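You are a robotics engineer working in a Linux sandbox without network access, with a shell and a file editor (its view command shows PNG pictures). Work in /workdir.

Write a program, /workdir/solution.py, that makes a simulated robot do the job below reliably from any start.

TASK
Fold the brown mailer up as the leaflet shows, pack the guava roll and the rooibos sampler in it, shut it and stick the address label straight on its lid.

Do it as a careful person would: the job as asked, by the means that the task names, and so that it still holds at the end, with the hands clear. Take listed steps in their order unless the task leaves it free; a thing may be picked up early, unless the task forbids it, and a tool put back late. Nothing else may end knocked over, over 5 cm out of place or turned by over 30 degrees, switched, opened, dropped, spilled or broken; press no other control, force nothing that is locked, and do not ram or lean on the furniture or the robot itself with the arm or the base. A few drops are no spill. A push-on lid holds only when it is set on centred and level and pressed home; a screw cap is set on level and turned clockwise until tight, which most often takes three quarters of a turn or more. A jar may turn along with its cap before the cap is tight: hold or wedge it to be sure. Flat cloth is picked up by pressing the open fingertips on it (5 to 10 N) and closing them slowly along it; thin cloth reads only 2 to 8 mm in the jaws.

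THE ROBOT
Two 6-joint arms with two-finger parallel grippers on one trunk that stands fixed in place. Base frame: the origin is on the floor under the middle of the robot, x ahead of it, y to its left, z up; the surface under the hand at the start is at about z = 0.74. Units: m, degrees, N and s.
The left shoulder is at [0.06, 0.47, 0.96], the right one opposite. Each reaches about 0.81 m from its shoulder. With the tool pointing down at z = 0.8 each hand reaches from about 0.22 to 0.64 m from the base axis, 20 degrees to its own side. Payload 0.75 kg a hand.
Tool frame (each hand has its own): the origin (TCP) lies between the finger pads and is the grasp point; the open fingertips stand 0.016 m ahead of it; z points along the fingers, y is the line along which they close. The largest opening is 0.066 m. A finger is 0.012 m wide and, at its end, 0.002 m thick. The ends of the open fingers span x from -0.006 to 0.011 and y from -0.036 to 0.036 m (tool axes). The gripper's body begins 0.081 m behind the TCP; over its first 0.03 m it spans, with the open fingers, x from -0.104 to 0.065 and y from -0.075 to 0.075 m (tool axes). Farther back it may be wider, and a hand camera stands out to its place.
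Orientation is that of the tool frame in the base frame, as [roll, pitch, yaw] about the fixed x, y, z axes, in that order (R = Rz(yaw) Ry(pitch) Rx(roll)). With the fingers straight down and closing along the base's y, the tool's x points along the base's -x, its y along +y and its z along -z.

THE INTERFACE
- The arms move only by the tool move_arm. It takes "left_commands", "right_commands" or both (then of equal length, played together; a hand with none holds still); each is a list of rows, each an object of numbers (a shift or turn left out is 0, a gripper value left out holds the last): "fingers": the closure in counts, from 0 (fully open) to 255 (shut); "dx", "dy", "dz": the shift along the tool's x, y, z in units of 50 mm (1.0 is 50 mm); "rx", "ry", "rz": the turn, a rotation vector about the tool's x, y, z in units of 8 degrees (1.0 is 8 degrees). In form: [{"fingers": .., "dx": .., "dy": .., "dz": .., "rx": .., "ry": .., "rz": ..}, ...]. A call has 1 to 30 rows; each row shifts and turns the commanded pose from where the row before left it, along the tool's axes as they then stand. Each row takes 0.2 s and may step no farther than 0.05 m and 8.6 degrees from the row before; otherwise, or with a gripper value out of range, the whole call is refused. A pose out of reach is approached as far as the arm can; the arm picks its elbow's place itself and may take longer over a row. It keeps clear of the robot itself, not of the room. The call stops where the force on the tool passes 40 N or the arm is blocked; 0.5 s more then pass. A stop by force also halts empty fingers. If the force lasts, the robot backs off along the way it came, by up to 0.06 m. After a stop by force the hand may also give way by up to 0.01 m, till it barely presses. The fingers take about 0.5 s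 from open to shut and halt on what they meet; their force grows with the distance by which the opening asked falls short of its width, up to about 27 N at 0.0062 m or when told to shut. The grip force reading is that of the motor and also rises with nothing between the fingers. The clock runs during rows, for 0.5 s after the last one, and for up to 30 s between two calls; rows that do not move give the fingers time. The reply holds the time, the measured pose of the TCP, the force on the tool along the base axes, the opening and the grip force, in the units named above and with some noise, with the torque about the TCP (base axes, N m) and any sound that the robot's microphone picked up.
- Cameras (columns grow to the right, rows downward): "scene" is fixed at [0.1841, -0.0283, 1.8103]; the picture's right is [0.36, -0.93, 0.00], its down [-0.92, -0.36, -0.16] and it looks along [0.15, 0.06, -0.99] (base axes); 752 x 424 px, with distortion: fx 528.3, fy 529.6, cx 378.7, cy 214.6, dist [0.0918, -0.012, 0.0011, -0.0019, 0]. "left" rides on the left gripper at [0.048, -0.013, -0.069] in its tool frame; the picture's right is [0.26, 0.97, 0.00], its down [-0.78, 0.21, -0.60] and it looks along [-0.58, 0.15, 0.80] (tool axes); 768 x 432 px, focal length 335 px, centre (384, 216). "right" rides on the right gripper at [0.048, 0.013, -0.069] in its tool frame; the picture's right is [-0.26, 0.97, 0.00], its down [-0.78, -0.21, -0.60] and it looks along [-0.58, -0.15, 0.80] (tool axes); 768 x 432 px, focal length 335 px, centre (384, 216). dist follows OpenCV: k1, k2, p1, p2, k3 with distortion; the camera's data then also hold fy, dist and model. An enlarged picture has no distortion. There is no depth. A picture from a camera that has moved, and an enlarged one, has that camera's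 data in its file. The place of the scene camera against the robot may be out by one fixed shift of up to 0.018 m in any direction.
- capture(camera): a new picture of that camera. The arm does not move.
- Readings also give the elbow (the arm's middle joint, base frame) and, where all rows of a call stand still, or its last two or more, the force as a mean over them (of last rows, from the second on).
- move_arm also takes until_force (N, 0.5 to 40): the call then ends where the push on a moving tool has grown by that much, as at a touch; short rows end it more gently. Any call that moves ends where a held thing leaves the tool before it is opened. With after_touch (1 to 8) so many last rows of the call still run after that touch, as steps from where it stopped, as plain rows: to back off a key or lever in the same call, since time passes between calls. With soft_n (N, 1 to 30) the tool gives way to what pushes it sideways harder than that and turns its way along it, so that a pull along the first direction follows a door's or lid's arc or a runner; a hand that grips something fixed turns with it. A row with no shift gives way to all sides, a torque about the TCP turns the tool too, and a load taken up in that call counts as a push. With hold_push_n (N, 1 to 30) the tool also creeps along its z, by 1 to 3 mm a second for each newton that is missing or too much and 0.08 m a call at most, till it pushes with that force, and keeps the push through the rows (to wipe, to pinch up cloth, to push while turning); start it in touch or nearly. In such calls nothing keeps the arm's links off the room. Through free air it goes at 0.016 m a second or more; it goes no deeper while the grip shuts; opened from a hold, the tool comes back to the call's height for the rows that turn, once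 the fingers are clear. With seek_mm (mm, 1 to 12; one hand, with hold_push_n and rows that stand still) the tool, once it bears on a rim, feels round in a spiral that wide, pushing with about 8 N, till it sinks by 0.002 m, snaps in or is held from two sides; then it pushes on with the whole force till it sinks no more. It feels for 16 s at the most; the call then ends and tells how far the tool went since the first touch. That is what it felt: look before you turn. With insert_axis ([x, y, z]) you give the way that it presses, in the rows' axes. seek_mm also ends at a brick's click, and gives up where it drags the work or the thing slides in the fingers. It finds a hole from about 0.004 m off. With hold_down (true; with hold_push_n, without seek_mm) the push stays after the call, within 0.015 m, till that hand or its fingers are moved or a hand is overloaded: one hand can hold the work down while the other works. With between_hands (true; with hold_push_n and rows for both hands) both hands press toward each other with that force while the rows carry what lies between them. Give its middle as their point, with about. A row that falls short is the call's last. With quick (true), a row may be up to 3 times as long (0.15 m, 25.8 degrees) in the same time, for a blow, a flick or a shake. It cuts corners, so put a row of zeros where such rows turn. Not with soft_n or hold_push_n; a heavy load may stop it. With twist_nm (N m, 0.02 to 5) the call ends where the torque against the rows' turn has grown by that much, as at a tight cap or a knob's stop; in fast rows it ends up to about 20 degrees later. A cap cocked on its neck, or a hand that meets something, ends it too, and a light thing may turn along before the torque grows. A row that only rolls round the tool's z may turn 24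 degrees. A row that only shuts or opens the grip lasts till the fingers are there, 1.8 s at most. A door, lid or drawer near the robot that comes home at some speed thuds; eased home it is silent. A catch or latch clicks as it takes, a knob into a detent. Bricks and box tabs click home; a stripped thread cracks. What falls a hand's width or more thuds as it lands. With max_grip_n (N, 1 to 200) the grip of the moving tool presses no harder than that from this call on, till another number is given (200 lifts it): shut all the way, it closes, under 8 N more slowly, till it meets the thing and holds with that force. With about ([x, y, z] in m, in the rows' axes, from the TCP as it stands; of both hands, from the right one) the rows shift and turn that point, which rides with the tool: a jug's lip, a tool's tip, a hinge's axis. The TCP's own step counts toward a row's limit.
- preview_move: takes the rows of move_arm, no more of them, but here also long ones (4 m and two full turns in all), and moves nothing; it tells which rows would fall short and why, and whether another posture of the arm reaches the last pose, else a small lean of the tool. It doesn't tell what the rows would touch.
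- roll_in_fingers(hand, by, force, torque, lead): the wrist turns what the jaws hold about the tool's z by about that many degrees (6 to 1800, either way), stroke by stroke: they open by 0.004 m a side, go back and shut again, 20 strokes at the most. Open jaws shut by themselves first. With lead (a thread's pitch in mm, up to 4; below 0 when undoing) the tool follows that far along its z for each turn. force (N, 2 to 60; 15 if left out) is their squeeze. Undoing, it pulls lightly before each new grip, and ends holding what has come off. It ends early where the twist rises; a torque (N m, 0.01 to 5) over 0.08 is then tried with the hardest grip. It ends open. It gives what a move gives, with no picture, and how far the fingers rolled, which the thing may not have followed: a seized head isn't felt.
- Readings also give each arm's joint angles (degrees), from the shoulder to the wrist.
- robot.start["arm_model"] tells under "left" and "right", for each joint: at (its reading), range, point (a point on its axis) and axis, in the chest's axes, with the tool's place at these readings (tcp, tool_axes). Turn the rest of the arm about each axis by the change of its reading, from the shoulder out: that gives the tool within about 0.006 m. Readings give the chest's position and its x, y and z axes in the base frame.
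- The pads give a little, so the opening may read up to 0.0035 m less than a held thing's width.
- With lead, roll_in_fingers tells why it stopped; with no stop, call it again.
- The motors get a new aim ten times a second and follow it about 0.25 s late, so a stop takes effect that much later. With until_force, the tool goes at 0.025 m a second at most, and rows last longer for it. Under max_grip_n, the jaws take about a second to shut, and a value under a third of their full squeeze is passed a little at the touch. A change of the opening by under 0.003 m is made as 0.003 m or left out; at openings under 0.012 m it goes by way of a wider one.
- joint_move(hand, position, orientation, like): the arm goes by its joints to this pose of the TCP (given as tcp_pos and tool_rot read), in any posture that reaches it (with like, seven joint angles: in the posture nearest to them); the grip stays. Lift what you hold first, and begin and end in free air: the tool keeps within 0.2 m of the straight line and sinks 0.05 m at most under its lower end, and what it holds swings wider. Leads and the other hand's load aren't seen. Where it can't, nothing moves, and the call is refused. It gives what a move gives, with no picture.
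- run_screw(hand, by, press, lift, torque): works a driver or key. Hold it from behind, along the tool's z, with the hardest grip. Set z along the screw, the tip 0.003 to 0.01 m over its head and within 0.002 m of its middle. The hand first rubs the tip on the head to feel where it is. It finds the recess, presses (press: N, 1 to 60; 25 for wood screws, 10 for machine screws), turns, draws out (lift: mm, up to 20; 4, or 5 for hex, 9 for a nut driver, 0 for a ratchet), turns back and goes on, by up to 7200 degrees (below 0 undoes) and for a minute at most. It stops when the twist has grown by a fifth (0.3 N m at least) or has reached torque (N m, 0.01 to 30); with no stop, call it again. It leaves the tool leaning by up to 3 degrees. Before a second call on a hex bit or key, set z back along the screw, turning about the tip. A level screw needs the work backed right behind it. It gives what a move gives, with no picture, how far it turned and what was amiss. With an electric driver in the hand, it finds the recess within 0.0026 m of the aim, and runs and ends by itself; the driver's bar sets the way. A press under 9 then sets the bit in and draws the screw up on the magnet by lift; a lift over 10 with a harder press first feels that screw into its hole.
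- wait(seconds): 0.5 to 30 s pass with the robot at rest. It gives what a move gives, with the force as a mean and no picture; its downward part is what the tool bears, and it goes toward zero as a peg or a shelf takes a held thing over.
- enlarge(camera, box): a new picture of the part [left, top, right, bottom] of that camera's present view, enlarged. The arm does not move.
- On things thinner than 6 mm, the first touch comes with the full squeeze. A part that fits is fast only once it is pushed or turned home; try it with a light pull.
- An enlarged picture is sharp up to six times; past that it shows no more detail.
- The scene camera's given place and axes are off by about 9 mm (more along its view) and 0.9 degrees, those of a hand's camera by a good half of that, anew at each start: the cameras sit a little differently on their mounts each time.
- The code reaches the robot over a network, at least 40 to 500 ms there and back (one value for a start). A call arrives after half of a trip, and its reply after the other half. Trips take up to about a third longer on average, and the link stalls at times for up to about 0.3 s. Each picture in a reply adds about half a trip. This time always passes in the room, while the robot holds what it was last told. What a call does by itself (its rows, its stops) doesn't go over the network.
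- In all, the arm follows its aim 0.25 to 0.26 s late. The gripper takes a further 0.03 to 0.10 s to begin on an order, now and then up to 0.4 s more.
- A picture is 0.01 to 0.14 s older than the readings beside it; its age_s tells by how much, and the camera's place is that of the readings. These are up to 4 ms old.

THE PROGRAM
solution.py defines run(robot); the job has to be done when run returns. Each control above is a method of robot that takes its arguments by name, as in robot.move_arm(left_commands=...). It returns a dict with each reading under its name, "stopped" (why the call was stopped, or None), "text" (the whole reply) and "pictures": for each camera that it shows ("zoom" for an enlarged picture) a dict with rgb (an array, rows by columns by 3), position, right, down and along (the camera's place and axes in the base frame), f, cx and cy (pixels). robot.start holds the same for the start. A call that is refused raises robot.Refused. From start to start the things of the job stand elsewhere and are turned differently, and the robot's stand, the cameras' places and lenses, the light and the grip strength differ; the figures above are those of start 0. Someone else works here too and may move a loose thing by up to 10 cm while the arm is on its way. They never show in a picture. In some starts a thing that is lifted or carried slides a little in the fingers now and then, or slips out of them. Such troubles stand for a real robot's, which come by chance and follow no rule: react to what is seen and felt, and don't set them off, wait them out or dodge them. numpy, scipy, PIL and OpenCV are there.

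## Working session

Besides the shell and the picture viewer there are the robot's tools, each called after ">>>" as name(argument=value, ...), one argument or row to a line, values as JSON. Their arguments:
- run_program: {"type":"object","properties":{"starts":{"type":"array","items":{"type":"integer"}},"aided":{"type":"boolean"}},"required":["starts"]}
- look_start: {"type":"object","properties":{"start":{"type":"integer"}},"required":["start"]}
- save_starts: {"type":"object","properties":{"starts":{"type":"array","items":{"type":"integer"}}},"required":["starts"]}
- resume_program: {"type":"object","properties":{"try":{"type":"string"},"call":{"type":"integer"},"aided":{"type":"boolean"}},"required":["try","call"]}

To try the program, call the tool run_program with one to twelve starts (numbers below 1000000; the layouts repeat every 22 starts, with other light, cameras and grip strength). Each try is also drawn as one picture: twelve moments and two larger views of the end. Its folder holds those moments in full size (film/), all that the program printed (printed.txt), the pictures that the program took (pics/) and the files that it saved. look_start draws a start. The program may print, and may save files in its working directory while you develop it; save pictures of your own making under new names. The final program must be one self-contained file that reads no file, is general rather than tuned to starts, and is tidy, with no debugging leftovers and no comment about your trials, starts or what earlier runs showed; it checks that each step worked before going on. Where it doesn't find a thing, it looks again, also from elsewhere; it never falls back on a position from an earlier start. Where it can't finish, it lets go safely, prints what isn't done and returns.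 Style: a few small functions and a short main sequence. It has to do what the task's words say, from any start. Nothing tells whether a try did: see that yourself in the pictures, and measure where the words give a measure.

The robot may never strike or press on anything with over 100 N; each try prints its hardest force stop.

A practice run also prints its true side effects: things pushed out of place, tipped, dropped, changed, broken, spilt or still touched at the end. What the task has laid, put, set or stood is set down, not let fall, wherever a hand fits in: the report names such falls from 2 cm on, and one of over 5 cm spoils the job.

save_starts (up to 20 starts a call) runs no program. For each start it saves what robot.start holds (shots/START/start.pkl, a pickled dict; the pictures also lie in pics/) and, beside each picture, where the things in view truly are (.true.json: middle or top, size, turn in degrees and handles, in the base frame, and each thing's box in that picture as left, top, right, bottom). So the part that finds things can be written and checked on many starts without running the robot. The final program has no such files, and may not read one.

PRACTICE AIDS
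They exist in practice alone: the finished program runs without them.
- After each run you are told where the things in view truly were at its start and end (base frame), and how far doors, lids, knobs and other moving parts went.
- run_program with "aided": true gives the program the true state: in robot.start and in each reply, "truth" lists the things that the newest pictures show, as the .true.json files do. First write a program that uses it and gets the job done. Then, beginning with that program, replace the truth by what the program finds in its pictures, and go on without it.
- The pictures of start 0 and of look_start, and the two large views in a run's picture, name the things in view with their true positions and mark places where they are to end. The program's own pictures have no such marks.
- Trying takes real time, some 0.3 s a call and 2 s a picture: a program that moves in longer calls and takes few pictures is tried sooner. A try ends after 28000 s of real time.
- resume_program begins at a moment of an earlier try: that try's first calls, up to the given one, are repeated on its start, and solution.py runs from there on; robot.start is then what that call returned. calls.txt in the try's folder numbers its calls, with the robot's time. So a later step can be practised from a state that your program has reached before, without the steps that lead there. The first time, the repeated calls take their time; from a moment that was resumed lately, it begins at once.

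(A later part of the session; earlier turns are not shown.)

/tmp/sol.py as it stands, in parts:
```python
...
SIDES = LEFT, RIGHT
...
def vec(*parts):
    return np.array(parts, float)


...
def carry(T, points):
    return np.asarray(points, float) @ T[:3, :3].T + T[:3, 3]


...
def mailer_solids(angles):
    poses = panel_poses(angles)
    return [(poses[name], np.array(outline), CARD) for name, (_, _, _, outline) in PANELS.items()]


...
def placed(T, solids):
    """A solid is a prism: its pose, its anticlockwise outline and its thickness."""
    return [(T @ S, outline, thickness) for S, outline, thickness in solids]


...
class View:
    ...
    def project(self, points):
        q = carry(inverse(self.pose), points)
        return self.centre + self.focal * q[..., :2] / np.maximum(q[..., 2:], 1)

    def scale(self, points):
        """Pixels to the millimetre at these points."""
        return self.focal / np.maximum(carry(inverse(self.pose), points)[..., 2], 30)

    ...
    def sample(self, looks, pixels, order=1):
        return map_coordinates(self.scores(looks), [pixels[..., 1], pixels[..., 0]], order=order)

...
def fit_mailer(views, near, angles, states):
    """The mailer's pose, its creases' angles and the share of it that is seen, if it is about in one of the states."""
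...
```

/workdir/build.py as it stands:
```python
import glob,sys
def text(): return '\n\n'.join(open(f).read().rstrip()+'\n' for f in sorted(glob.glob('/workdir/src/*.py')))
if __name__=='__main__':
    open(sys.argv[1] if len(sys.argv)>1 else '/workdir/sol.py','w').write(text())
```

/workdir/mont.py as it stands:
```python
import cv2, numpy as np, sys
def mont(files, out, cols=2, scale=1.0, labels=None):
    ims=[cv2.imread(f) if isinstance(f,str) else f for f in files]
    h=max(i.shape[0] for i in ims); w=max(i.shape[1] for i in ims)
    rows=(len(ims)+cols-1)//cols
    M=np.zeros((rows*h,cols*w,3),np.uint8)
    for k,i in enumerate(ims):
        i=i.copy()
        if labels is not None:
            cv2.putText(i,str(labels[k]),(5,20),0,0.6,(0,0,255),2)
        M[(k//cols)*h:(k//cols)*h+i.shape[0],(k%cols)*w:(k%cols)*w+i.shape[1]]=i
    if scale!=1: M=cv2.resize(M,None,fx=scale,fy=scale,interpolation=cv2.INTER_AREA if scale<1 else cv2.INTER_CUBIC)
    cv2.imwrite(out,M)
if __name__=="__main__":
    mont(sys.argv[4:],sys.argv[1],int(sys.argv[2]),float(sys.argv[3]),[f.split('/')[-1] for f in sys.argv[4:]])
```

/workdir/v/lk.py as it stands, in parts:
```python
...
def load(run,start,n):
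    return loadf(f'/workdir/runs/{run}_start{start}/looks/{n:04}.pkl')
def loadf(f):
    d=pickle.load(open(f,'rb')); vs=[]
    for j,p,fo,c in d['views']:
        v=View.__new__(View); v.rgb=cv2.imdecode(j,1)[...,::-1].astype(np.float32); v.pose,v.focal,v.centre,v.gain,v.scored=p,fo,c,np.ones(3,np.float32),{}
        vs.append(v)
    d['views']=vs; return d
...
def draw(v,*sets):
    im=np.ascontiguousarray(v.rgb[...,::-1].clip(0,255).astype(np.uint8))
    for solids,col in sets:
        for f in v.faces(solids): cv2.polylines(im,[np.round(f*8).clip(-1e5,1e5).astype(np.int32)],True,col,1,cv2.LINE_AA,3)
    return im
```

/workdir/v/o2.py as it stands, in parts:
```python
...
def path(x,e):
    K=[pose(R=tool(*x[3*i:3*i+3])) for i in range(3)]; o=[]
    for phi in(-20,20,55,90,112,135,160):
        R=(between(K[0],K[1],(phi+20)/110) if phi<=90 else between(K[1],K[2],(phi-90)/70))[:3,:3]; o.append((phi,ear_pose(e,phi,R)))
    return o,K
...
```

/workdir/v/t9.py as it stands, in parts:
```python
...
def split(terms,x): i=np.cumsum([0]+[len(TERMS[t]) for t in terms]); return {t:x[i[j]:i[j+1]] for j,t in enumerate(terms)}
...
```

```bash
cd /workdir && cat src/c_mailer.py src/d_seeing.py
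```

```text
# ---------------------------------------------------------------- the mailer

def mirrored(half):
    return half + [(-u, v) for u, v in half[::-1]]


def mailer_panels():
    """name: (parent, a point on its crease, the way it points when flat, outline when flat)."""
    panels = {
        "floor": (None, (0, 0), (1, 0), mirrored([(93.3, -56.6), (93.3, 56.6)])),
        ("wall", FRONT): ("floor", (0, -56.6), (0, -1),
                          mirrored([(3, -105.9), (8, -108.6), (11, -115.9), (90, -115.9), (90, -56.6)])),
        ("wall", BACK): ("floor", (0, 56.6), (0, 1), mirrored([(90, 56.6), (90, 115.6)])),
        "lid": (("wall", BACK), (0, 115.6), (0, 1), mirrored([(82.3, 115.6), (82.3, 225.1)])),
        "flap": ("lid", (0, 225.1), (0, 1),
                 mirrored([(77.5, 225.1), (77.5, 256.5), (75.8, 264.8), (71.1, 271.9), (64, 276.6), (55.5, 278.3)])),
    }
    ear = [(90, 60.3), (139, 60.3), (143, 64), (143, 98), (118.5, 112), (90, 113.5)]
    wing = [(82.3, 116.8), (94, 120), (103, 126), (113, 135.5), (122.5, 148.5), (132.3, 165), (132.3, 201.5),
            (82.3, 219)]
    inner = [(159.2, -54), (216.8, -51.3), (216.8, -40), (219.6, -38.5), (219.6, -21), (216.8, -19.5)]
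    for s in (LEFT, RIGHT):
        def add(name, parent, outline, end=1):
            points = [(s * u, end * v) for u, v in outline][::s * end]
            panels[name] = (parent, (s * outline[0][0], 0), (s, 0), points)
        for end in (FRONT, BACK):
            add(("ear", s, end), ("wall", end), ear, end)
        add(("wing", s), "lid", wing)
        add(("outer", s), "floor", [(93.3, -58.2), (152.4, -58.2), (152.4, 58.2), (93.3, 58.2)])
        add(("top", s), ("outer", s), [(152.4, -54.2), (159.2, -54.2), (159.2, 54.2), (152.4, 54.2)])
        add(("inner", s), ("top", s), inner + [(u, -v) for u, v in inner[::-1]])
    return panels


PANELS = mailer_panels()
CARD = 2.2


def panel_poses(angles):
    """For each panel, the pose that takes it from the flat blank to where these crease angles put it."""
    poses = {None: np.eye(4)}
    for name, (parent, crease, way, _) in PANELS.items():
        poses[name] = poses[parent] @ turned_about(vec(*crease, CARD / 2), vec(way[1], -way[0], 0) * angles.get(name, 0))
    return poses


def mailer_solids(angles):
    poses = panel_poses(angles)
    return [(poses[name], np.array(outline), CARD) for name, (_, _, _, outline) in PANELS.items()]


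def block(length, width, foot, top):
    outline = vec(length, width) / 2 * [(1, -1), (1, 1), (-1, 1), (-1, -1)]
    return [(pose(Z * foot), outline, top - foot)]


def placed(T, solids):
    """A solid is a prism: its pose, its anticlockwise outline and its thickness."""
    return [(T @ S, outline, thickness) for S, outline, thickness in solids]
# ---------------------------------------------------------------- seeing
# A "looks" function scores colours: about 1 on the thing, -1 on what lies round it, 0 on what may hide it.

GREY = vec(158, 168, 163)  # the table's colour, once a camera is balanced


def ramp(value, low, high):
    return np.clip((value - low) / (high - low), 0, 1)


def card_looks(r, g, b):
    brown = ((r - b) / (r + g + b + 30) - 0.06) / 0.09
    pack = np.maximum(ramp(r - g - 1.8 * (g - b), 5, 20), ramp(g - r, -4, 4))
    return np.minimum(brown, 1.5) * np.where(brown > 0, ramp(r, 35, 55) * (1 - pack), ramp(g, 70, 100))


def pack_looks(hue, brightness):
    """Scores a pack by its hue, with the print on it filled in."""
    score = np.minimum(np.clip(hue, -1, 1.5), (brightness - 20) / 10)
    return cv2.morphologyEx(score, cv2.MORPH_CLOSE, cv2.getStructuringElement(cv2.MORPH_ELLIPSE, (15, 15)))


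def green_looks(r, g, b):
    return pack_looks(((g - np.maximum(r, b)) / (g + 20) - 0.1) / 0.1, g)


def red_looks(r, g, b):
    return pack_looks(((r - g - np.abs(g - b)) / (r + 20) - 0.15) / 0.2, r - 10)


def pale_looks(r, g, b):
    pale = (0.125 - (r - b) / (r + g + b + 30)) / 0.08
    return pale * np.where(pale > 0, ramp(g, 70, 100), ramp(r, 35, 55))


def white_looks(r, g, b):
    return (np.minimum(r, b) - 115) / 70


def dark_looks(r, g, b):
    return (95 - (r + g) / 2) / 55


def table_looks(r, g, b):
    tint = np.maximum(np.abs(r / GREY[0] - g / GREY[1]), np.abs(b / GREY[2] - g / GREY[1])) * GREY[1] / (g + 1)
    return ramp(0.07 - tint, 0, 0.03) * ramp(g, 70, 90)


def balance(views):
    """Sets the colour gain of the camera that took these views, by the grey table and the brown card in them."""
    pixels = np.vstack([view.rgb[::6, ::6].reshape(-1, 3) for view in views]) + 1
    pixels = pixels[pixels[:, 1] > 0.4 * np.percentile(pixels[:, 1], 90)]
    tints = np.log(pixels[:, ::2] / pixels[:, 1:2])

    def like(tint):
        return np.abs(tints - tint).max(1) < 0.035

    table = max(tints[::len(tints) // 150 + 1], key=lambda tint: like(tint).sum() * like(tint + (0.27, -0.3)).sum())
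    views[0].gain[:] = GREY / np.median(pixels[like(table)], 0)


class View:
    """A picture without distortion, its camera's colour gain, and where that camera stood."""

    def __init__(self, picture, gain):
        self.gain = gain
        self.rgb = cv2.GaussianBlur(np.asarray(picture["rgb"], np.float32), (0, 0), 0.7)
        axes = np.stack([picture[name] for name in ("right", "down", "along")], 1)
        self.pose = pose(np.array(picture["position"]) * 1000 - TABLE, Rotation.from_matrix(axes).as_matrix())
        self.focal, self.centre = picture["f"], vec(picture["cx"], picture["cy"]) - 0.5
        self.scored = {}

    def project(self, points):
        q = carry(inverse(self.pose), points)
        return self.centre + self.focal * q[..., :2] / np.maximum(q[..., 2:], 1)

    def scale(self, points):
        """Pixels to the millimetre at these points."""
        return self.focal / np.maximum(carry(inverse(self.pose), points)[..., 2], 30)

    def scores(self, looks):
        if looks not in self.scored:
            self.scored[looks] = looks(*cv2.split(self.rgb * self.gain))
        return self.scored[looks]

    def sample(self, looks, pixels, order=1):
        return map_coordinates(self.scores(looks), [pixels[..., 1], pixels[..., 0]], order=order)

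    def faces(self, solids):
        return [self.project(carry(T, np.c_[outline, np.full(len(outline), w)]))
                for T, outline, thickness in solids for w in (0, thickness)]

    def cover(self, solids, looks):
        """The area that these solids cover and that looks like them, less that which does not, in mm2."""
        mask = np.zeros(self.rgb.shape[:2], np.uint8)
        for face in self.faces(solids):
            cv2.fillPoly(mask, [np.round(face).astype(np.int32)], 1)
        return np.sum(np.clip(self.scores(looks), -1, 1) * mask) / self.scale(solids[0][0][:3, 3]) ** 2


def inside(points, polygon):
    a, b = polygon, np.roll(polygon, -1, 0)
    x, y = points[:, :1], points[:, 1:]
    crossing = a[:, 0] + (b[:, 0] - a[:, 0]) * (y - a[:, 1]) / (b[:, 1] - a[:, 1] + 1e-9)
    return np.sum(((a[:, 1] > y) != (b[:, 1] > y)) & (x < crossing), 1) % 2 == 1


class Contour:
    """Points along the silhouette of some solids in a view, with their outward normals in the picture."""

    def __init__(self, view, solids, spacing):
        rows = []
        for index, (T, outline, thickness) in enumerate(solids):
            eye = carry(inverse(T), view.pose[:3, 3])
            for a, b in zip(outline, np.roll(outline, -1, 0)):
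                count, along = int(np.linalg.norm(b - a) / spacing + 0.3), unit(b - a)
                out = vec(along[1], -along[0])
                w = thickness * ((eye[2] > 0) != ((eye[:2] - a) @ out > 0))
                rows += [(index, *(a + (b - a) * (k + 0.5) / count), w, *along, 0, *out, 0) for k in range(count)]
        rows = np.array(rows)
        self.index, self.local = rows[:, 0].astype(int), rows[:, 1:4]
        pixels = view.project(self.points(solids))
        along, out = (view.project(self.points(solids, rows[:, k:k + 3])) - pixels for k in (4, 7))
        normals = along[:, ::-1] * [1, -1] / (np.linalg.norm(along, axis=1, keepdims=True) + 1e-9)
        normals *= np.sign(np.sum(normals * out, 1, keepdims=True))
        margin = normals * np.maximum(2, view.scale(self.points(solids)))[:, None]
        faces = view.faces(solids)
        within, near, beyond = (np.any([inside(pixels + k * margin, f) for f in faces], 0) for k in (-1.5, 1, 3))
        keep = within & ~near & ~beyond
        self.index, self.local, self.normals = self.index[keep], self.local[keep], normals[keep]
        self.view, self.targets, self.found = view, None, None

    def points(self, solids, offset=0):
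        poses = np.array([T for T, _, _ in solids])[self.index]
        return np.einsum("nij,nj->ni", poses[:, :3, :3], self.local + offset) + poses[:, :3, 3]

    def snap(self, solids, looks, reach):
        """Finds the picture's edge within reach of each point."""
        points = self.points(solids)
        pixels, reach = self.view.project(points), np.clip(reach * self.view.scale(points), 2.5, 45)[:, None]
        steps = np.arange(-48, 48.1, 0.5)
        profile = self.view.sample(looks, pixels[:, None] + steps[:, None] * self.normals[:, None])
        steps, fall = steps[6:-6], profile[:, 4:-8] - profile[:, 8:-4]
        fitting = (profile[:, :-12] > 0.25) & (profile[:, 12:] < -0.25) & (np.abs(steps) <= reach)
        merit = fall * fitting * (1 - 0.4 * np.abs(steps) / reach)
        peak = np.maximum(fall, 1e-3) ** 2 * (np.abs(steps - steps[merit.argmax(1), None]) <= 2)
        self.targets = pixels + self.normals * (peak @ steps / peak.sum(1) + 0.4)[:, None]
        self.found = merit.max(1, initial=0) > 0.3
        self.slack = reach[:, 0] / 4
        self.hidden = np.abs(profile[:, 6:-6][:, np.abs(steps) == 4]).min(1, initial=1) < 0.25

    def misses(self, solids):
        return np.sum((self.view.project(self.points(solids)) - self.targets) * self.normals, 1)

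    def share_seen(self, solids):
        """How much of the silhouette is seen in its place; up to half of it may be hidden."""
        seen = self.found & (np.abs(self.misses(solids)) < 3 * self.slack)
        return seen.sum() / max(np.sum(seen | ~self.hidden), len(seen) / 2, 1)


def fit(views, looks, model, doubt, spacing=5, reaches=(14, 10, 6, 4, 2.5, 2)):
    """Fits model(x), some solids, to their silhouettes; doubt tells how far each x may lie from zero.

    Returns x, its covariance and the largest share of a silhouette that was seen where the model puts it.
    """
    x, probes = np.zeros(len(doubt)), 0.01 * np.eye(len(doubt))
    prior = np.diag(1 / np.square(vec(*doubt)))
    for reach in reaches:
        contours = [Contour(view, model(x), spacing) for view in views]
        for contour in contours:
            contour.snap(model(x), looks, reach)
        for _ in range(3):
            solids, nudged = model(x), [model(x + probe) for probe in probes]
            knowledge, pull = prior.copy(), prior @ x
            for contour in contours:
                misses = contour.misses(solids)
                slopes = np.array([contour.misses(other) - misses for other in nudged]) / 0.01
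                weights = contour.found / (1 + (misses / contour.slack) ** 2) / contour.slack ** 2 / 4
                knowledge += (slopes * weights) @ slopes.T
                pull += slopes @ (weights * misses)
            x -= np.linalg.solve(knowledge, pull)
    return x, np.linalg.inv(knowledge), max(contour.share_seen(model(x)) for contour in contours)


def refine(views, looks, solids, at):
    """The exact pose of solids that stand about at `at`, and the share of their silhouette that is seen there."""
    x, _, seen = fit(views, looks, lambda x: placed(at @ flat_pose(*x), solids), (20, 20, 8))
    return at @ flat_pose(*x), seen


def search(views, parts, around, span, turns, step):
    """The pose on the table, within span of `around` and turned by one of turns, that suits the views best.

    Each part of the thing is given as its looks and its solids.
    """
    shifts = np.stack(np.meshgrid(*(np.arange(-s, s + 1, step) for s in span), 0), -1).reshape(-1, 1, 3)
    best = -np.inf, around
    for turn in turns:
        turned = around @ flat_pose(0, 0, turn)
        merit = np.zeros(len(shifts))
        for view, (looks, solids) in product(views, parts):
            contour = Contour(view, placed(turned, solids), 2 * step)
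            points = contour.points(placed(turned, solids))
            pixels, out = view.project(points + shifts), contour.normals * step * view.scale(points)[:, None]
            within, beyond = (np.clip(view.sample(looks, pixels + k * out, 0), -0.6, 0.6) for k in (-1, 1))
            merit += np.sum(within - beyond + 2 * np.maximum(np.minimum(within, -beyond), 0), 1)
        if merit.max() > best[0]:
            best = merit.max(), pose(shifts[merit.argmax(), 0]) @ turned
    return best[1]


def fit_mailer(views, near, angles, states):
    """The mailer's pose, its creases' angles and the share of it that is seen, if it is about in one of the states."""
    def cover(state):
        solids = placed(near, mailer_solids({**angles, **state}))
        return sum(view.cover(solids, card_looks) for view in views)

    def model(x):
        return near @ flat_pose(*x[:3]), {name: angle + change for (name, angle), change in zip(angles.items(), x[3:])}

    angles = {**angles, **max(states, key=cover, default={})}
    x, _, seen = fit(views, card_looks, lambda x: placed(model(x)[0], mailer_solids(model(x)[1])),
                     [10, 10, 4] + [8] * len(angles))
    return *model(x), seen
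```

```bash
cd /workdir && cat v/lid_stats.py; cat v/lk.py; cat v/t_show.py; cat dev2.py; cat exp_lid.py; ls runs | tail -50 | tr '\n' ' '
```

```text
import glob,pickle,sys,re,os
sys.path.insert(0,'/workdir'); os.chdir('/tmp')
from dev2 import *
for d in sorted(sum([glob.glob(f'/workdir/runs/{r}_*') for r in sys.argv[1:]],[])):
    if not os.path.exists(d+'/ck14.pkl'): continue
    last={}
    for f in sorted(glob.glob(d+'/looks/*.pkl')):
        if int(f[-8:-4])<560: continue
        L=pickle.load(open(f,'rb')); tr=L['truth']; m=tr['brown mailer']; B=inverse(flat_pose(*np.array(m['centre'][:2])*1000,m['yaw']))
        for k in('guava roll','rooibos sampler'):
            t=tr.get(k)
            if t and t['n']>=L['n']-2: last[k]=I([*carry(B,np.array(t['centre'])*1000-TABLE),(t['yaw']-m['yaw']+90)%180-90,t['tilt']])
    g=lambda k:tr.get('brown mailer '+k,{}).get('now')
    print(d[-12:],*last.values(),'lid',g('lid'),'flap',g('tuck flap'),'fw',g('front wall'),'bw',g('back wall'),'iw',g('left inner wall'),g('right inner wall'))
"""helpers to reload looks"""
import sys,pickle,types,glob
sys.path.insert(0,'/workdir')
import build
sol=types.ModuleType('sol'); sys.modules['sol']=sol; exec(compile(build.text(),'sol.py','exec'),sol.__dict__)
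from sol import *
from mont import mont
np.set_printoptions(suppress=True,linewidth=200,precision=1)
THINGS={t.name:t for t in(GUAVA,ROOIBOS,LABEL)}
def load(run,start,n):
    return loadf(f'/workdir/runs/{run}_start{start}/looks/{n:04}.pkl')
def loadf(f):
    d=pickle.load(open(f,'rb')); vs=[]
    for j,p,fo,c in d['views']:
        v=View.__new__(View); v.rgb=cv2.imdecode(j,1)[...,::-1].astype(np.float32); v.pose,v.focal,v.centre,v.gain,v.scored=p,fo,c,np.ones(3,np.float32),{}
        vs.append(v)
    d['views']=vs; return d
def true_at(d,name):
    t=d['truth'][name]; c=np.array(t['centre'])*1000-TABLE
    return flat_pose(c[0],c[1],t['yaw']),c[2]
def draw(v,*sets):
    im=np.ascontiguousarray(v.rgb[...,::-1].clip(0,255).astype(np.uint8))
    for solids,col in sets:
        for f in v.faces(solids): cv2.polylines(im,[np.round(f*8).clip(-1e5,1e5).astype(np.int32)],True,col,1,cv2.LINE_AA,3)
    return im
from lk import *
run=sys.argv[1]; rows=[]
for a in sys.argv[2:]:
    s,n=map(int,a.split(':')); d=load(run,s,n); box,ang=d['after']; S=placed(box,mailer_solids(ang))
    rows.append(np.hstack([cv2.resize(draw(v,(S,(0,255,0))),(560,315),interpolation=cv2.INTER_AREA) for v in d['views']]))
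    rows.append(np.hstack([cv2.resize(cv2.cvtColor((v.scores(card_looks).clip(-1,1)*127+128).astype(np.uint8),cv2.COLOR_GRAY2BGR),(560,315),interpolation=cv2.INTER_AREA) for v in d['views']]))
cv2.imwrite('/tmp/m.png',np.vstack(rows))
"""live harness for the integrated program: traces against truth (never used for control), checkpoints"""
import sys,pickle,os,traceback,time,types
sys.path.insert(0,'/workdir')
import build
TEXT=build.text(); open('sol.py','w').write(TEXT); sol=types.ModuleType('sol'); sys.modules['sol']=sol; exec(compile(TEXT,'sol.py','exec'),sol.__dict__)
from sol import *
np.set_printoptions(suppress=True,linewidth=200,precision=1)
SHORT={'right':'R','left':'L','front':'f','back':'b','outer':'o','inner':'i','wall':'W','ear':'E','top':'T','lid':'Lid','wing':'G','tuck':'Tuck','flap':''}
def nm(k): return k if isinstance(k,str) else k[0]+''.join(('L' if x<0 else 'R') if i==0 and k[0]!='wall' else ('f' if x<0 else 'b') for i,x in enumerate(k[1:]))
def I(v): return '('+','.join(f'{x:.0f}' for x in v)+')'
PREVIEW=True
class Proxy:
    def __init__(s,robot): s._r=robot; s.n=0; s.start=robot.start; s.Refused=robot.Refused; s.truth={}; s.note(robot.start); s.extra=''
    def note(s,r):
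        s.seen=[t['name'] for t in r.get('truth',[])]
        for t in r.get('truth',[]): s.truth[t['name']]=dict(t,n=s.n)
    def __getattr__(s,k):
        f=getattr(s._r,k)
        def g(**kw):
            s.n+=1; r=f(**kw)
            if k!='preview_move': s.note(r)
            if k=='move_arm': s.extra+=''.join(' >>'+l[:90] for l in r['text'].split('\n') if not l.startswith(('time','left','right','chest','stop')))+(f" STOP {r['stopped']}" if r['stopped'] else '')
            return r
        return g
def true_box(P):
    tr=P.truth; m=tr['brown mailer']; c=np.array(m['centre'][:2]); zs=[]
    for k,v in {' left outer wall':(-93.3,0),' right outer wall':(93.3,0),' front wall':(0,-56.6),' back wall':(0,56.6)}.items():
        t=tr.get('brown mailer'+k)
        if t and 'pivot' in t and t['n']>=P.n-3: zs.append(((np.array(t['pivot'][:2])-c)@[1,1j])*np.conj(complex(*v)))
    yaw=np.degrees(np.angle(sum(zs))) if zs else m['yaw']
    return flat_pose(*c*1000,yaw if abs(wrap(yaw-m['yaw']))<.8 else m['yaw'])
def site():
    fs=[f for f in traceback.extract_stack() if f.filename=='sol.py' and f.name not in('go','fly','move','swing','attempt','lift','play','jaws','wait')]
    return '>'.join(f'{f.name[:9]}:{f.lineno}' for f in fs[-1:])
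class Dev(Bench):
    def log(s,*a):
        with open('trace.txt','a') as f: print(s.robot.n,*a,file=f)
    def true_angles(s,age=0):
        o={}
        for k,t in s.robot.truth.items():
            if t['n']<s.robot.n-age or 'now' not in t or not k.startswith('brown'): continue
            w=k.split(); o[''.join(SHORT[x] for x in w[2:]).replace('LidG','G')]=round(t['now'])
        return o
    def say(s,sides):
        o=[]; B=inverse(s.box)
        for k in sides: o.append(f"{'LR'[k>0]}{I(carry(B@s.where(k),TIP))}e{I(carry(B@s.where(k),TIP)-carry(B@s.arms[k].goal,TIP))}F{I(B[:3,:3]@s.read(k,'wrist_force'))}g{s.opening(k):.1f}")
        if 'brown mailer' in s.robot.seen:
            m=s.robot.truth['brown mailer']; o.append('B'+I([*carry(B,np.array(m['centre'])*1000-TABLE),wrap(m['yaw']-yaw_of(s.box))])+(f"t{m['tilt']}" if m['tilt'] else ''))
        a={k:v for k,v in s.true_angles().items() if abs(v-s.last.get(k,0))>=3}; s.last.update(a)
        s.log(site(),*o,*[f'{k}={v}' for k,v in sorted(a.items())],s.robot.extra); s.robot.extra=''
    def play(s,rows,**k):
        if PREVIEW:
            r=s.robot.preview_move(**{s.arms[x].name+'_commands':rows[x][:30] for x in rows})
            if 'click' in r['text']: s.clicks+=1; s.robot.extra+=' (preview heard click)'
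            if 'every row is in reach' not in r: s.robot.extra+=' SHORT '+r['text'][:300].replace('\n',' / ')
        try: Bench.play(s,rows,**k)
        finally: s.say(rows); s.played=s.robot.n
    def move(s,*a,**k):
        try: Bench.move(s,*a,**k)
        finally: save(s,f'/{s.robot.n}')
    def wait(s,t): Bench.wait(s,t); s.say(())
    def keep(s,kind,views,**k):
        os.makedirs('looks',exist_ok=True)
        pickle.dump(dict(kind=kind,site=site(),views=[(cv2.imencode('.jpg',(v.rgb*v.gain).clip(0,255)[...,::-1].round().astype(np.uint8),[1,97,cv2.IMWRITE_JPEG_SAMPLING_FACTOR,cv2.IMWRITE_JPEG_SAMPLING_FACTOR_444])[1],v.pose,v.focal,v.centre) for v in views],truth=s.robot.truth,n=s.robot.n,hands={k:(s.where(k),s.opening(k)) for k in SIDES},**k),open(f'looks/{s.robot.n:04}.pkl','wb'))
    def hand_view(s,side): v=Bench.hand_view(s,side); s.recent=s.recent[-2:]+[v]; return v
    def scene_view(s,*a): v=Bench.scene_view(s,*a); s.recent=s.recent[-2:]+[v]; return v
    def look(s,*a,**k):
        before=s.box,dict(s.angles); t=time.process_time(); r=None
        SEEN.clear()
        try: Bench.look(s,*a,**k)
        finally:
            r=max(SEEN,default=None)
            T=true_box(s.robot) if s.robot.truth else before[0]; s.keep('look',s.recent,before=before,after=(s.box,dict(s.angles)),args=a,true=T)
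            s.log(site(),'LOOK',nudge_of(inverse(T)@s.box)[[0,1,5]],r and round(r,2),*[f'{nm(n)}={v:.0f}' for n,v in s.angles.items() if n[0] not in('ear','top')],'|',*[f'{k}={v}' for k,v in sorted(s.true_angles(3).items()) if abs(v)>2])
        save(s,f'/{s.robot.n}'); return r
    def spot(s,thing,around,span,*more,**kw):
        r=Bench.spot(s,thing,around,span,*more,**kw); t=s.robot.truth.get(thing.name); s.keep('spot',[s.recent[-1],*more],thing=thing.name,around=around,span=span,at=s.places.get(thing) if r else None)
        s.log(site(),'SPOT',thing.name[:5],r,*([I([*s.places[thing][:2,3],yaw_of(s.places[thing])])] if r else []),*(['true',I([*np.array(t['centre'])*1000-TABLE,t['yaw'],t['tilt']])] if t else [])); return r
    def calibrate(s,shots):
        try: Bench.calibrate(s,shots)
        finally: s.keep('cal',[v for _,v,_ in shots],q=[(k,q) for k,_,q in shots],box=s.box)
        s.log('CAL',*(nudge_of(inverse(true_box(s.robot))@s.box)[[0,1,5]].round(1) if s.robot.truth else []),*[a.joint_errors[0] for a in s.arms.values()],MIS[-1])
MIS=[]; _adjust=sol.adjust
def adjust_(*a): r=_adjust(*a); MIS.append(r[1]); return r
sol.adjust=adjust_
THINGS={'laid':LAID_LABEL,**{t.name:t for t in(GUAVA,ROOIBOS,LABEL)}}
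def save(b,k):
    os.makedirs('ck',exist_ok=True)
    d={x:y for x,y in b.__dict__.items() if x not in('robot','reply','recent','scene','cameras')}; d['gains']={k:v.gain for k,v in b.cameras.items()}; d['places']={('laid' if t is LAID_LABEL else t.name):p for t,p in b.places.items()}
    pickle.dump((d,b.robot.n,b.robot.truth,{x:y for x,y in b.reply.items() if x not in('pictures','truth')},(b.scene.pose,b.scene.focal,b.scene.centre)),open(f'ck{k}.pkl','wb'))
def load(robot,path):
    d,n,tr,rp,sc=pickle.load(open(path,'rb')); b=Dev.__new__(Dev); b.__dict__.update(d); b.robot=Proxy(robot); b.robot.n=n; b.robot.truth=tr; b.reply=robot.start if 'left_joint angles' in robot.start else rp; b.places={THINGS[k]:p for k,p in b.places.items()}
    b.scene=View.__new__(View); b.scene.pose,b.scene.focal,b.scene.centre=sc; b.scene.rgb=np.zeros((424,752,3))
    b.cameras={k:b.scene if k=='scene' else View.__new__(View) for k in('scene','left','right')}
    for k,v in b.cameras.items(): v.gain=d.get('gains',{}).get(k,np.ones(3,np.float32))
    return b
def runner(last=99,resume=None,only=None,then=None):
    def run(robot):
        if resume: b=load(robot,f'/workdir/runs/{resume[0]}/ck{resume[1]}.pkl')
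        else: b=Dev(Proxy(robot)); b.last={}
        b.recent=[]; sol.print=lambda *a:(print(b.robot.n,*a),b.log('!!',*a))
        if only: only(b)
        if only and then is None: return
        for k,step in enumerate(sol.STEPS):
            if k<(then if then is not None else resume[1] if resume else 0): continue
            save(b,k); b.log(f'## {k} {step[0]} t={b.reply["time"]:.0f} box',I([*b.box[:2,3],yaw_of(b.box)]))
            if k>last: return
            if not attempt(b,*step): print('FAILED',k,step[0]); return
        print('DONE')
    return run
def here(): return int(os.getcwd().split('start')[-1].split('_')[0])
def from_run(run,k,**kw): return runner(resume=(f'{run}_start{here()}',k),**kw)
SPLIT=()
def _go(s,ways,frame=None,**k):
    if sys._getframe(1).f_code.co_name in SPLIT and all(isinstance(w,list) for w in ways.values()):
        for ends in zip(*ways.values()): Bench.go(s,dict(zip(ways,ends)),frame,**k)
    else: Bench.go(s,ways,frame,**k)
Dev.go=_go
def once():
    global attempt
    def attempt(b,what,step,*d):
        try: step(b,*d); return True
        except Trouble as t: sol.print(f'Trying to {what}: {t}')

_slip=sol.label_slip
def slip_(b):
    x=None
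    try: x=_slip(b); return x
    finally:
        b.keep('slip',b.recent[-2:],box=b.box,x=x); t=b.robot.truth.get('address label')
        b.log('SLIP',x,*(['true',I([*carry(inverse(b.box),np.array(t['centre'])*1000-TABLE),wrap(t['yaw']-yaw_of(b.box)),t['tilt']])] if t else []))
sol.label_slip=slip_

SEEN=[]; _fm=sol.fit_mailer
def fm_(*a): r=_fm(*a); SEEN.append(r[2]); return r
sol.fit_mailer=fm_
import sys; sys.path.insert(0,'/workdir')
from dev2 import *
import dev2; dev2.PREVIEW=False
def st(b,side=RIGHT):
    tr=b.robot.truth; g=lambda k:tr['brown mailer '+k]
    p=carry(inverse(b.box)@b.where(side),TIP)
    return f"{g('lid')['now']}{'?' if g('lid')['n']<b.robot.n else ''}/{g('front wall')['now']}/{g('back wall')['now']}(z{p[2]:.0f} F{b.read(side,'wrist_force')[2]:.0f})"
def trial(b,name,p,tilt,force,how,az=0):
    R=inward(RIGHT,az,tilt); o=[]
    b.press(RIGHT,vec(*p,61),R,force); o.append(st(b)); arm=b.arms[RIGHT]
    b.move({RIGHT:[arm.goal]}); o.append(st(b))
    if how=='slow':
        for _ in range(3): b.move({RIGHT:[pose(2.5*Z)@arm.goal]},stride=.5); o.append(st(b))
    if how=='up': b.lift(RIGHT,40)
    else: b.move({RIGHT:[arm.goal@pose(-50*Z)]},stride=15)
    o.append(st(b)); b.wait(5); o.append(st(b)); print(name,p,tilt,force,how,*o)
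074_start227 074_start228 074_start229 074_start230 074_start231 074_start233 074_start234 074_start235 075_start112 076_start112 077_start236 077_start237 077_start238 077_start240 077_start241 077_start242 077_start243 077_start244 077_start245 077_start246 077_start247 077_start248 078_start243 079_start243 080_start243 081_start243 082_start264 082_start265 082_start269 082_start270 082_start272 082_start275 082_start276 082_start277 082_start278 082_start281 082_start282 082_start283 083_start282 084_start282 085_start282 086_start278 087_start278 088_start278 089_start278 090_start278 091_start278 092_start278 093_start278 094_start278 
```

```bash
cd /workdir && python v/lid_stats.py 082 2>&1 | tail -14; df -h . | tail -1
```

```text
082_start264 (-2,10,11,0,0) (-2,14,29,1,0) lid 90.2 flap 89.4 fw 89.4 bw 91.0 iw 93.8 92.1
082_start265 (1,10,11,1,0) (-1,13,29,2,0) lid 91.5 flap 88.1 fw 89.5 bw 90.9 iw 92.0 89.8
082_start269 (-7,11,11,3,0) (-9,14,29,3,0) lid 91.3 flap 88.3 fw 89.3 bw 91.1 iw 92.7 97.9
082_start270 (-2,11,11,0,0) (1,11,29,0,0) lid 90.4 flap 89.2 fw 89.4 bw 91.0 iw 92.5 89.9
082_start275 (-1,10,11,0,0) (2,13,29,1,0) lid 90.4 flap 89.2 fw 89.4 bw 91.0 iw 93.3 89.1
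082_start276 (-7,13,11,1,0) (-6,17,29,2,0) lid 90.9 flap 88.7 fw 89.1 bw 91.3 iw 93.1 87.6
082_start277 (-3,11,11,1,0) (-4,14,29,2,0) lid 91.5 flap 88.1 fw 89.5 bw 90.9 iw 93.4 89.6
082_start278 (1,10,11,0,0) (-2,11,29,2,0) lid 91.1 flap 88.6 fw 89.1 bw 91.3 iw 96.1 89.2
082_start282 (-3,5,11,-1,0) (-7,7,29,-2,0) lid 84.8 flap 94.4 fw 89.2 bw 91.2 iw 93.8 88.9
082_start283 (-1,10,11,1,0) (2,11,29,1,0) lid 90.2 flap 89.4 fw 89.4 bw 91.0 iw 95.2 89.3
/dev/vda        252G  7.6G   74G  10% /
```

```bash
cd /workdir/v && cat > t_shut0.py <<'E'
from lk import *
rows=[]
for r,s,n in (('092',278,986),('091',278,1048)):
    d=load(r,s,n); box,ang=d['after']; print(ang)
    S=placed(box,mailer_solids(ang))
    ims=[]
    for v in d['views']:
        im=draw(v); c=v.project(carry(d['true'],vec(0,0,35))); w=int(130*v.scale(d['true'][:3,3])); h=int(w*0.7)
        M=np.float32([[280/w,0,280-c[0]*280/w],[0,280/w,196-c[1]*280/w]])
        ims.append(cv2.warpAffine(im,M,(560,392)))
    rows.append(np.hstack(ims))
cv2.imwrite('/tmp/m.png',np.vstack(rows))
E
python t_shut0.py
```

```text
{('wall', 1): np.float64(90.12928277021238), 'lid': np.float64(96.71196989031604), ('wing', -1): np.float64(103.09188388436806), ('wall', -1): np.float64(89.36073174255597), ('ear', -1, 1): np.float64(82.17075442713335), ('ear', -1, -1): np.float64(82.20135989162264), ('outer', -1): np.float64(89.90002442468898), ('top', -1): np.float64(59.846574241125424), ('inner', -1): np.float64(131.02692403029758), ('ear', 1, 1): np.float64(82.94642956679108), ('ear', 1, -1): np.float64(81.38644321145873), ('outer', 1): np.float64(87.87703983996245), ('top', 1): np.float64(67.44288129786445), ('inner', 1): np.float64(122.38212822607125), 'flap': np.float64(86.4565038290672), ('wing', 1): np.float64(102.69561636289757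)}
{('wall', 1): np.float64(90.12671850734347), 'lid': np.float64(96.15687325611215), ('wing', -1): np.float64(100.07593007692135), ('wall', -1): np.float64(89.30327966837315), ('ear', -1, 1): np.float64(82.44428764324752), ('ear', -1, -1): np.float64(82.31800098873192), ('outer', -1): np.float64(90.20481633438979), ('top', -1): np.float64(62.52823479854029), ('inner', -1): np.float64(134.09982660592271), ('ear', 1, 1): np.float64(83.22450934891582), ('ear', 1, -1): np.float64(83.3504564281515), ('outer', 1): np.float64(86.74495314336575), ('top', 1): np.float64(68.75946102365558), ('inner', 1): np.float64(119.67558341217037), 'flap': np.float64(86.4066520721791), ('wing', 1): np.float64(101.05277489785055)}
```

View /tmp/m.png

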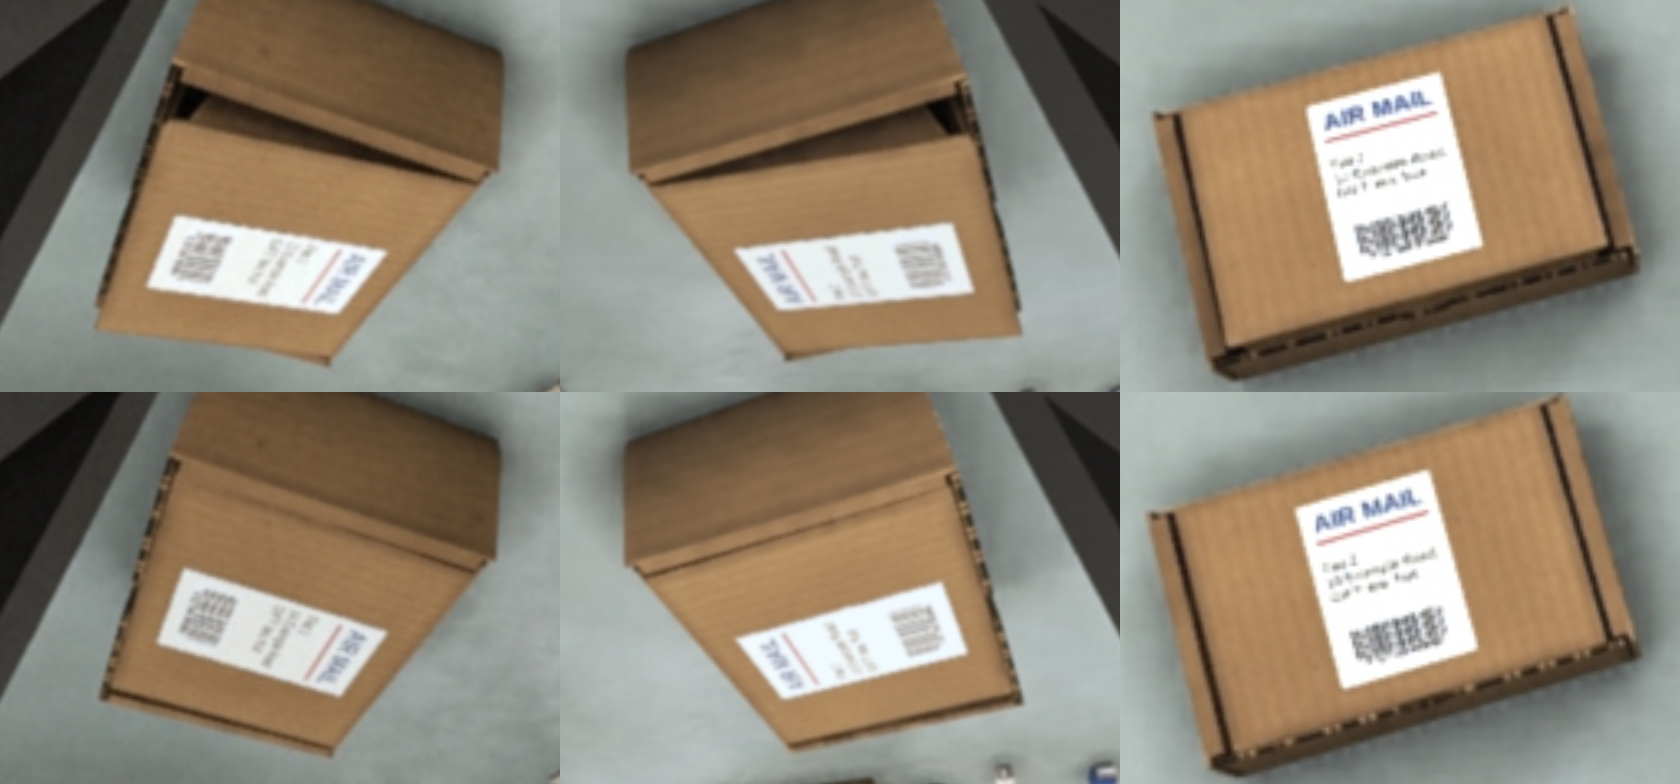

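```bash
cd /workdir/v && grep -n "def any_angle" -A4 ../src/*.py; cat > t_shut1.py <<'E'
from lk import *
import os,re
def gape(view,box,side):
    grid=np.moveaxis(np.mgrid[side*83:side*83+1,-45:-14:2,50:90:.5],0,-1)[0]
    px=view.project(carry(box,grid))
    red=np.median(view.sample(lambda r,g,b:r,px),0)
    return .5*np.sum(red<.6*np.percentile(red,75)),red
out=[]
for d in sorted(glob.glob('/workdir/runs/0[6-9]*')):
    if not os.path.exists(d+'/trace.txt'): continue
    for l in open(d+'/trace.txt'):
        if 'expect_sh' in l and 'LOOK' in l:
            n=int(l.split()[0]); f=f'{d}/looks/{n:04}.pkl'
            if not os.path.exists(f): continue
            L=loadf(f); box,ang=L['after']; t=L['truth']['brown mailer lid']
            if t['n']<n-3: continue
            _,a2,_=fit_mailer(L['views'],box,ang,[{'lid':a} for a in range(60,92,3)])
            print(d[-12:],n,t['now'],round(ang['lid']),round(a2['lid']),[gape(v,box,s)[0] for v,s in zip(L['views'],SIDES)])
E
OMP_NUM_THREADS=1 timeout 550 python t_shut1.py | sed 's/np.float64//g'
```

```text
../src/g_folding.py:11:def any_angle(panel):
../src/g_folding.py-12-    return [{panel: angle} for angle in range(0, 121, 8)]
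../src/g_folding.py-13-
../src/g_folding.py-14-
../src/g_folding.py-15-def arc(crease, out, angle, radius, under=0):
082_start276 1100 90.9 84 84 [(4.5), (0.0)]
082_start282 929 84.8 94 84 [(9.0), (8.5)]
091_start278 1048 90.2 96 86 [(0.0), (0.0)]
092_start278 986 81.0 97 81 [(13.0), (13.5)]
```

```bash
cd /workdir/v && grep -h "LOOK" ../runs/082_start264/trace.txt | tail -4 | cut -c1-200; sed -i "s/if 'expect_sh' in l and 'LOOK' in l:/if 'LOOK' in l and re.search(r' Lid=(7|8|9)\\\\d',l):/" t_shut1.py; OMP_NUM_THREADS=1 timeout 570 python t_shut1.py | sed 's/np.float64//g' | awk '{printf "%s ; ", $0} NR%3==0{print ""}'
```

```text
791 expect_sh:1495 LOOK [-2.6 -3.4  0.4] 0.99 wallb=90 lid=86 wingL=91 wallf=89 outerL=92 innerL=111 outerR=86 innerR=111 flap=89 wingR=103 | LG=103 LWT=86 LfE=90 LiW=94 LoW=90 RG=103 RWT=87 RbE=90 Rf
794 stick_lab:1620 LOOK [-3.  -3.3  0.5] 0.98 wallb=90 lid=85 wingL=91 wallf=89 outerL=92 innerL=115 outerR=85 innerR=113 flap=89 wingR=103 | LG=103 LWT=86 LfE=90 LiW=94 LoW=90 RG=103 RWT=87 RbE=90 Rf
844 lay_label:1615 LOOK [ 4.3 -2.4  0.2] 0.92 wallb=91 lid=92 wingL=91 wallf=89 outerL=95 innerL=115 outerR=92 innerR=113 flap=85 wingR=103 | LG=103 LWT=86 LbE=90 LfE=90 LiW=94 Lid=92 LoW=90 RG=103 Tu
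887 expect_sh:1495 LOOK [-0.4 -2.1  0.4] 0.98 wallb=91 lid=92 wingL=91 wallf=89 outerL=89 innerL=118 outerR=88 innerR=115 flap=84 wingR=103 | LG=103 LWT=86 LbE=90 LfE=90 LiW=94 LoW=90 RG=103 RWT=87 Rf
073_start112 821 91.1 105 85 [(2.0), (0.0)] ; 073_start112 824 91.1 98 85 [(2.0), (0.0)] ; 074_start228 828 91.4 97 89 [(0.0), (0.0)] ; 
074_start229 862 91.4 88 92 [(0.0), (9.5)] ; 074_start230 893 91.5 114 92 [(0.0), (0.0)] ; 074_start235 875 91.5 94 88 [(0.0), (0.0)] ; 
076_start112 812 91.1 91 91 [(0.5), (0.0)] ; 076_start112 815 91.1 91 91 [(0.5), (0.0)] ; 076_start112 868 91.5 92 92 [(0.0), (0.0)] ; 
076_start112 897 90.9 91 90 [(2.5), (0.0)] ; 077_start237 866 91.5 91 91 [(0.0), (0.0)] ; 077_start238 821 91.4 89 89 [(0.0), (0.0)] ; 
077_start240 852 91.5 88 92 [(0.0), (0.0)] ; 077_start241 951 91.3 92 92 [(0.0), (1.0)] ; 077_start242 841 91.4 92 92 [(0.0), (0.0)] ; 
077_start244 863 91.4 101 89 [(0.0), (0.0)] ; 077_start245 872 91.4 92 92 [(0.0), (0.0)] ; 077_start246 814 91.5 88 92 [(0.0), (0.5)] ; 
082_start264 844 91.5 92 92 [(0.0), (0.0)] ; 082_start265 854 91.5 92 92 [(0.0), (1.0)] ; 082_start270 852 91.5 88 92 [(0.0), (0.0)] ; 
082_start275 917 91.4 89 90 [(0.0), (0.0)] ; 082_start276 1053 91.4 89 92 [(0.0), (0.0)] ; 082_start276 1100 90.9 84 84 [(4.5), (0.0)] ; 
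082_start277 923 91.5 92 92 [(0.0), (0.0)] ; 082_start282 882 91.4 85 85 [(0.0), (0.0)] ; 082_start282 929 84.8 94 84 [(9.0), (8.5)] ; 
082_start283 815 91.5 88 92 [(0.0), (0.0)] ; 087_start278 887 91.1 86 86 [(0.0), (0.0)] ; 088_start278 887 91.1 86 86 [(0.0), (0.0)] ; 
091_start278 887 91.1 86 86 [(0.0), (0.0)] ; 091_start278 914 91.1 85 89 [(0.0), (0.0)] ; 091_start278 943 80.9 81 81 [(13.0), (13.5)] ; 
091_start278 1005 91.5 89 92 [(0.0), (0.0)] ; 091_start278 1048 90.2 96 86 [(0.0), (0.0)] ; 092_start278 887 91.1 86 86 [(0.0), (0.0)] ; 
092_start278 927 91.1 85 85 [(0.0), (0.0)] ; 092_start278 963 91.5 89 92 [(0.0), (0.5)] ; 092_start278 986 81.0 97 81 [(13.0), (13.5)] ; 
093_start278 887 91.1 86 86 [(0.0), (0.0)] ; 094_start278 887 91.1 86 86 [(0.0), (0.0)] ; 
```

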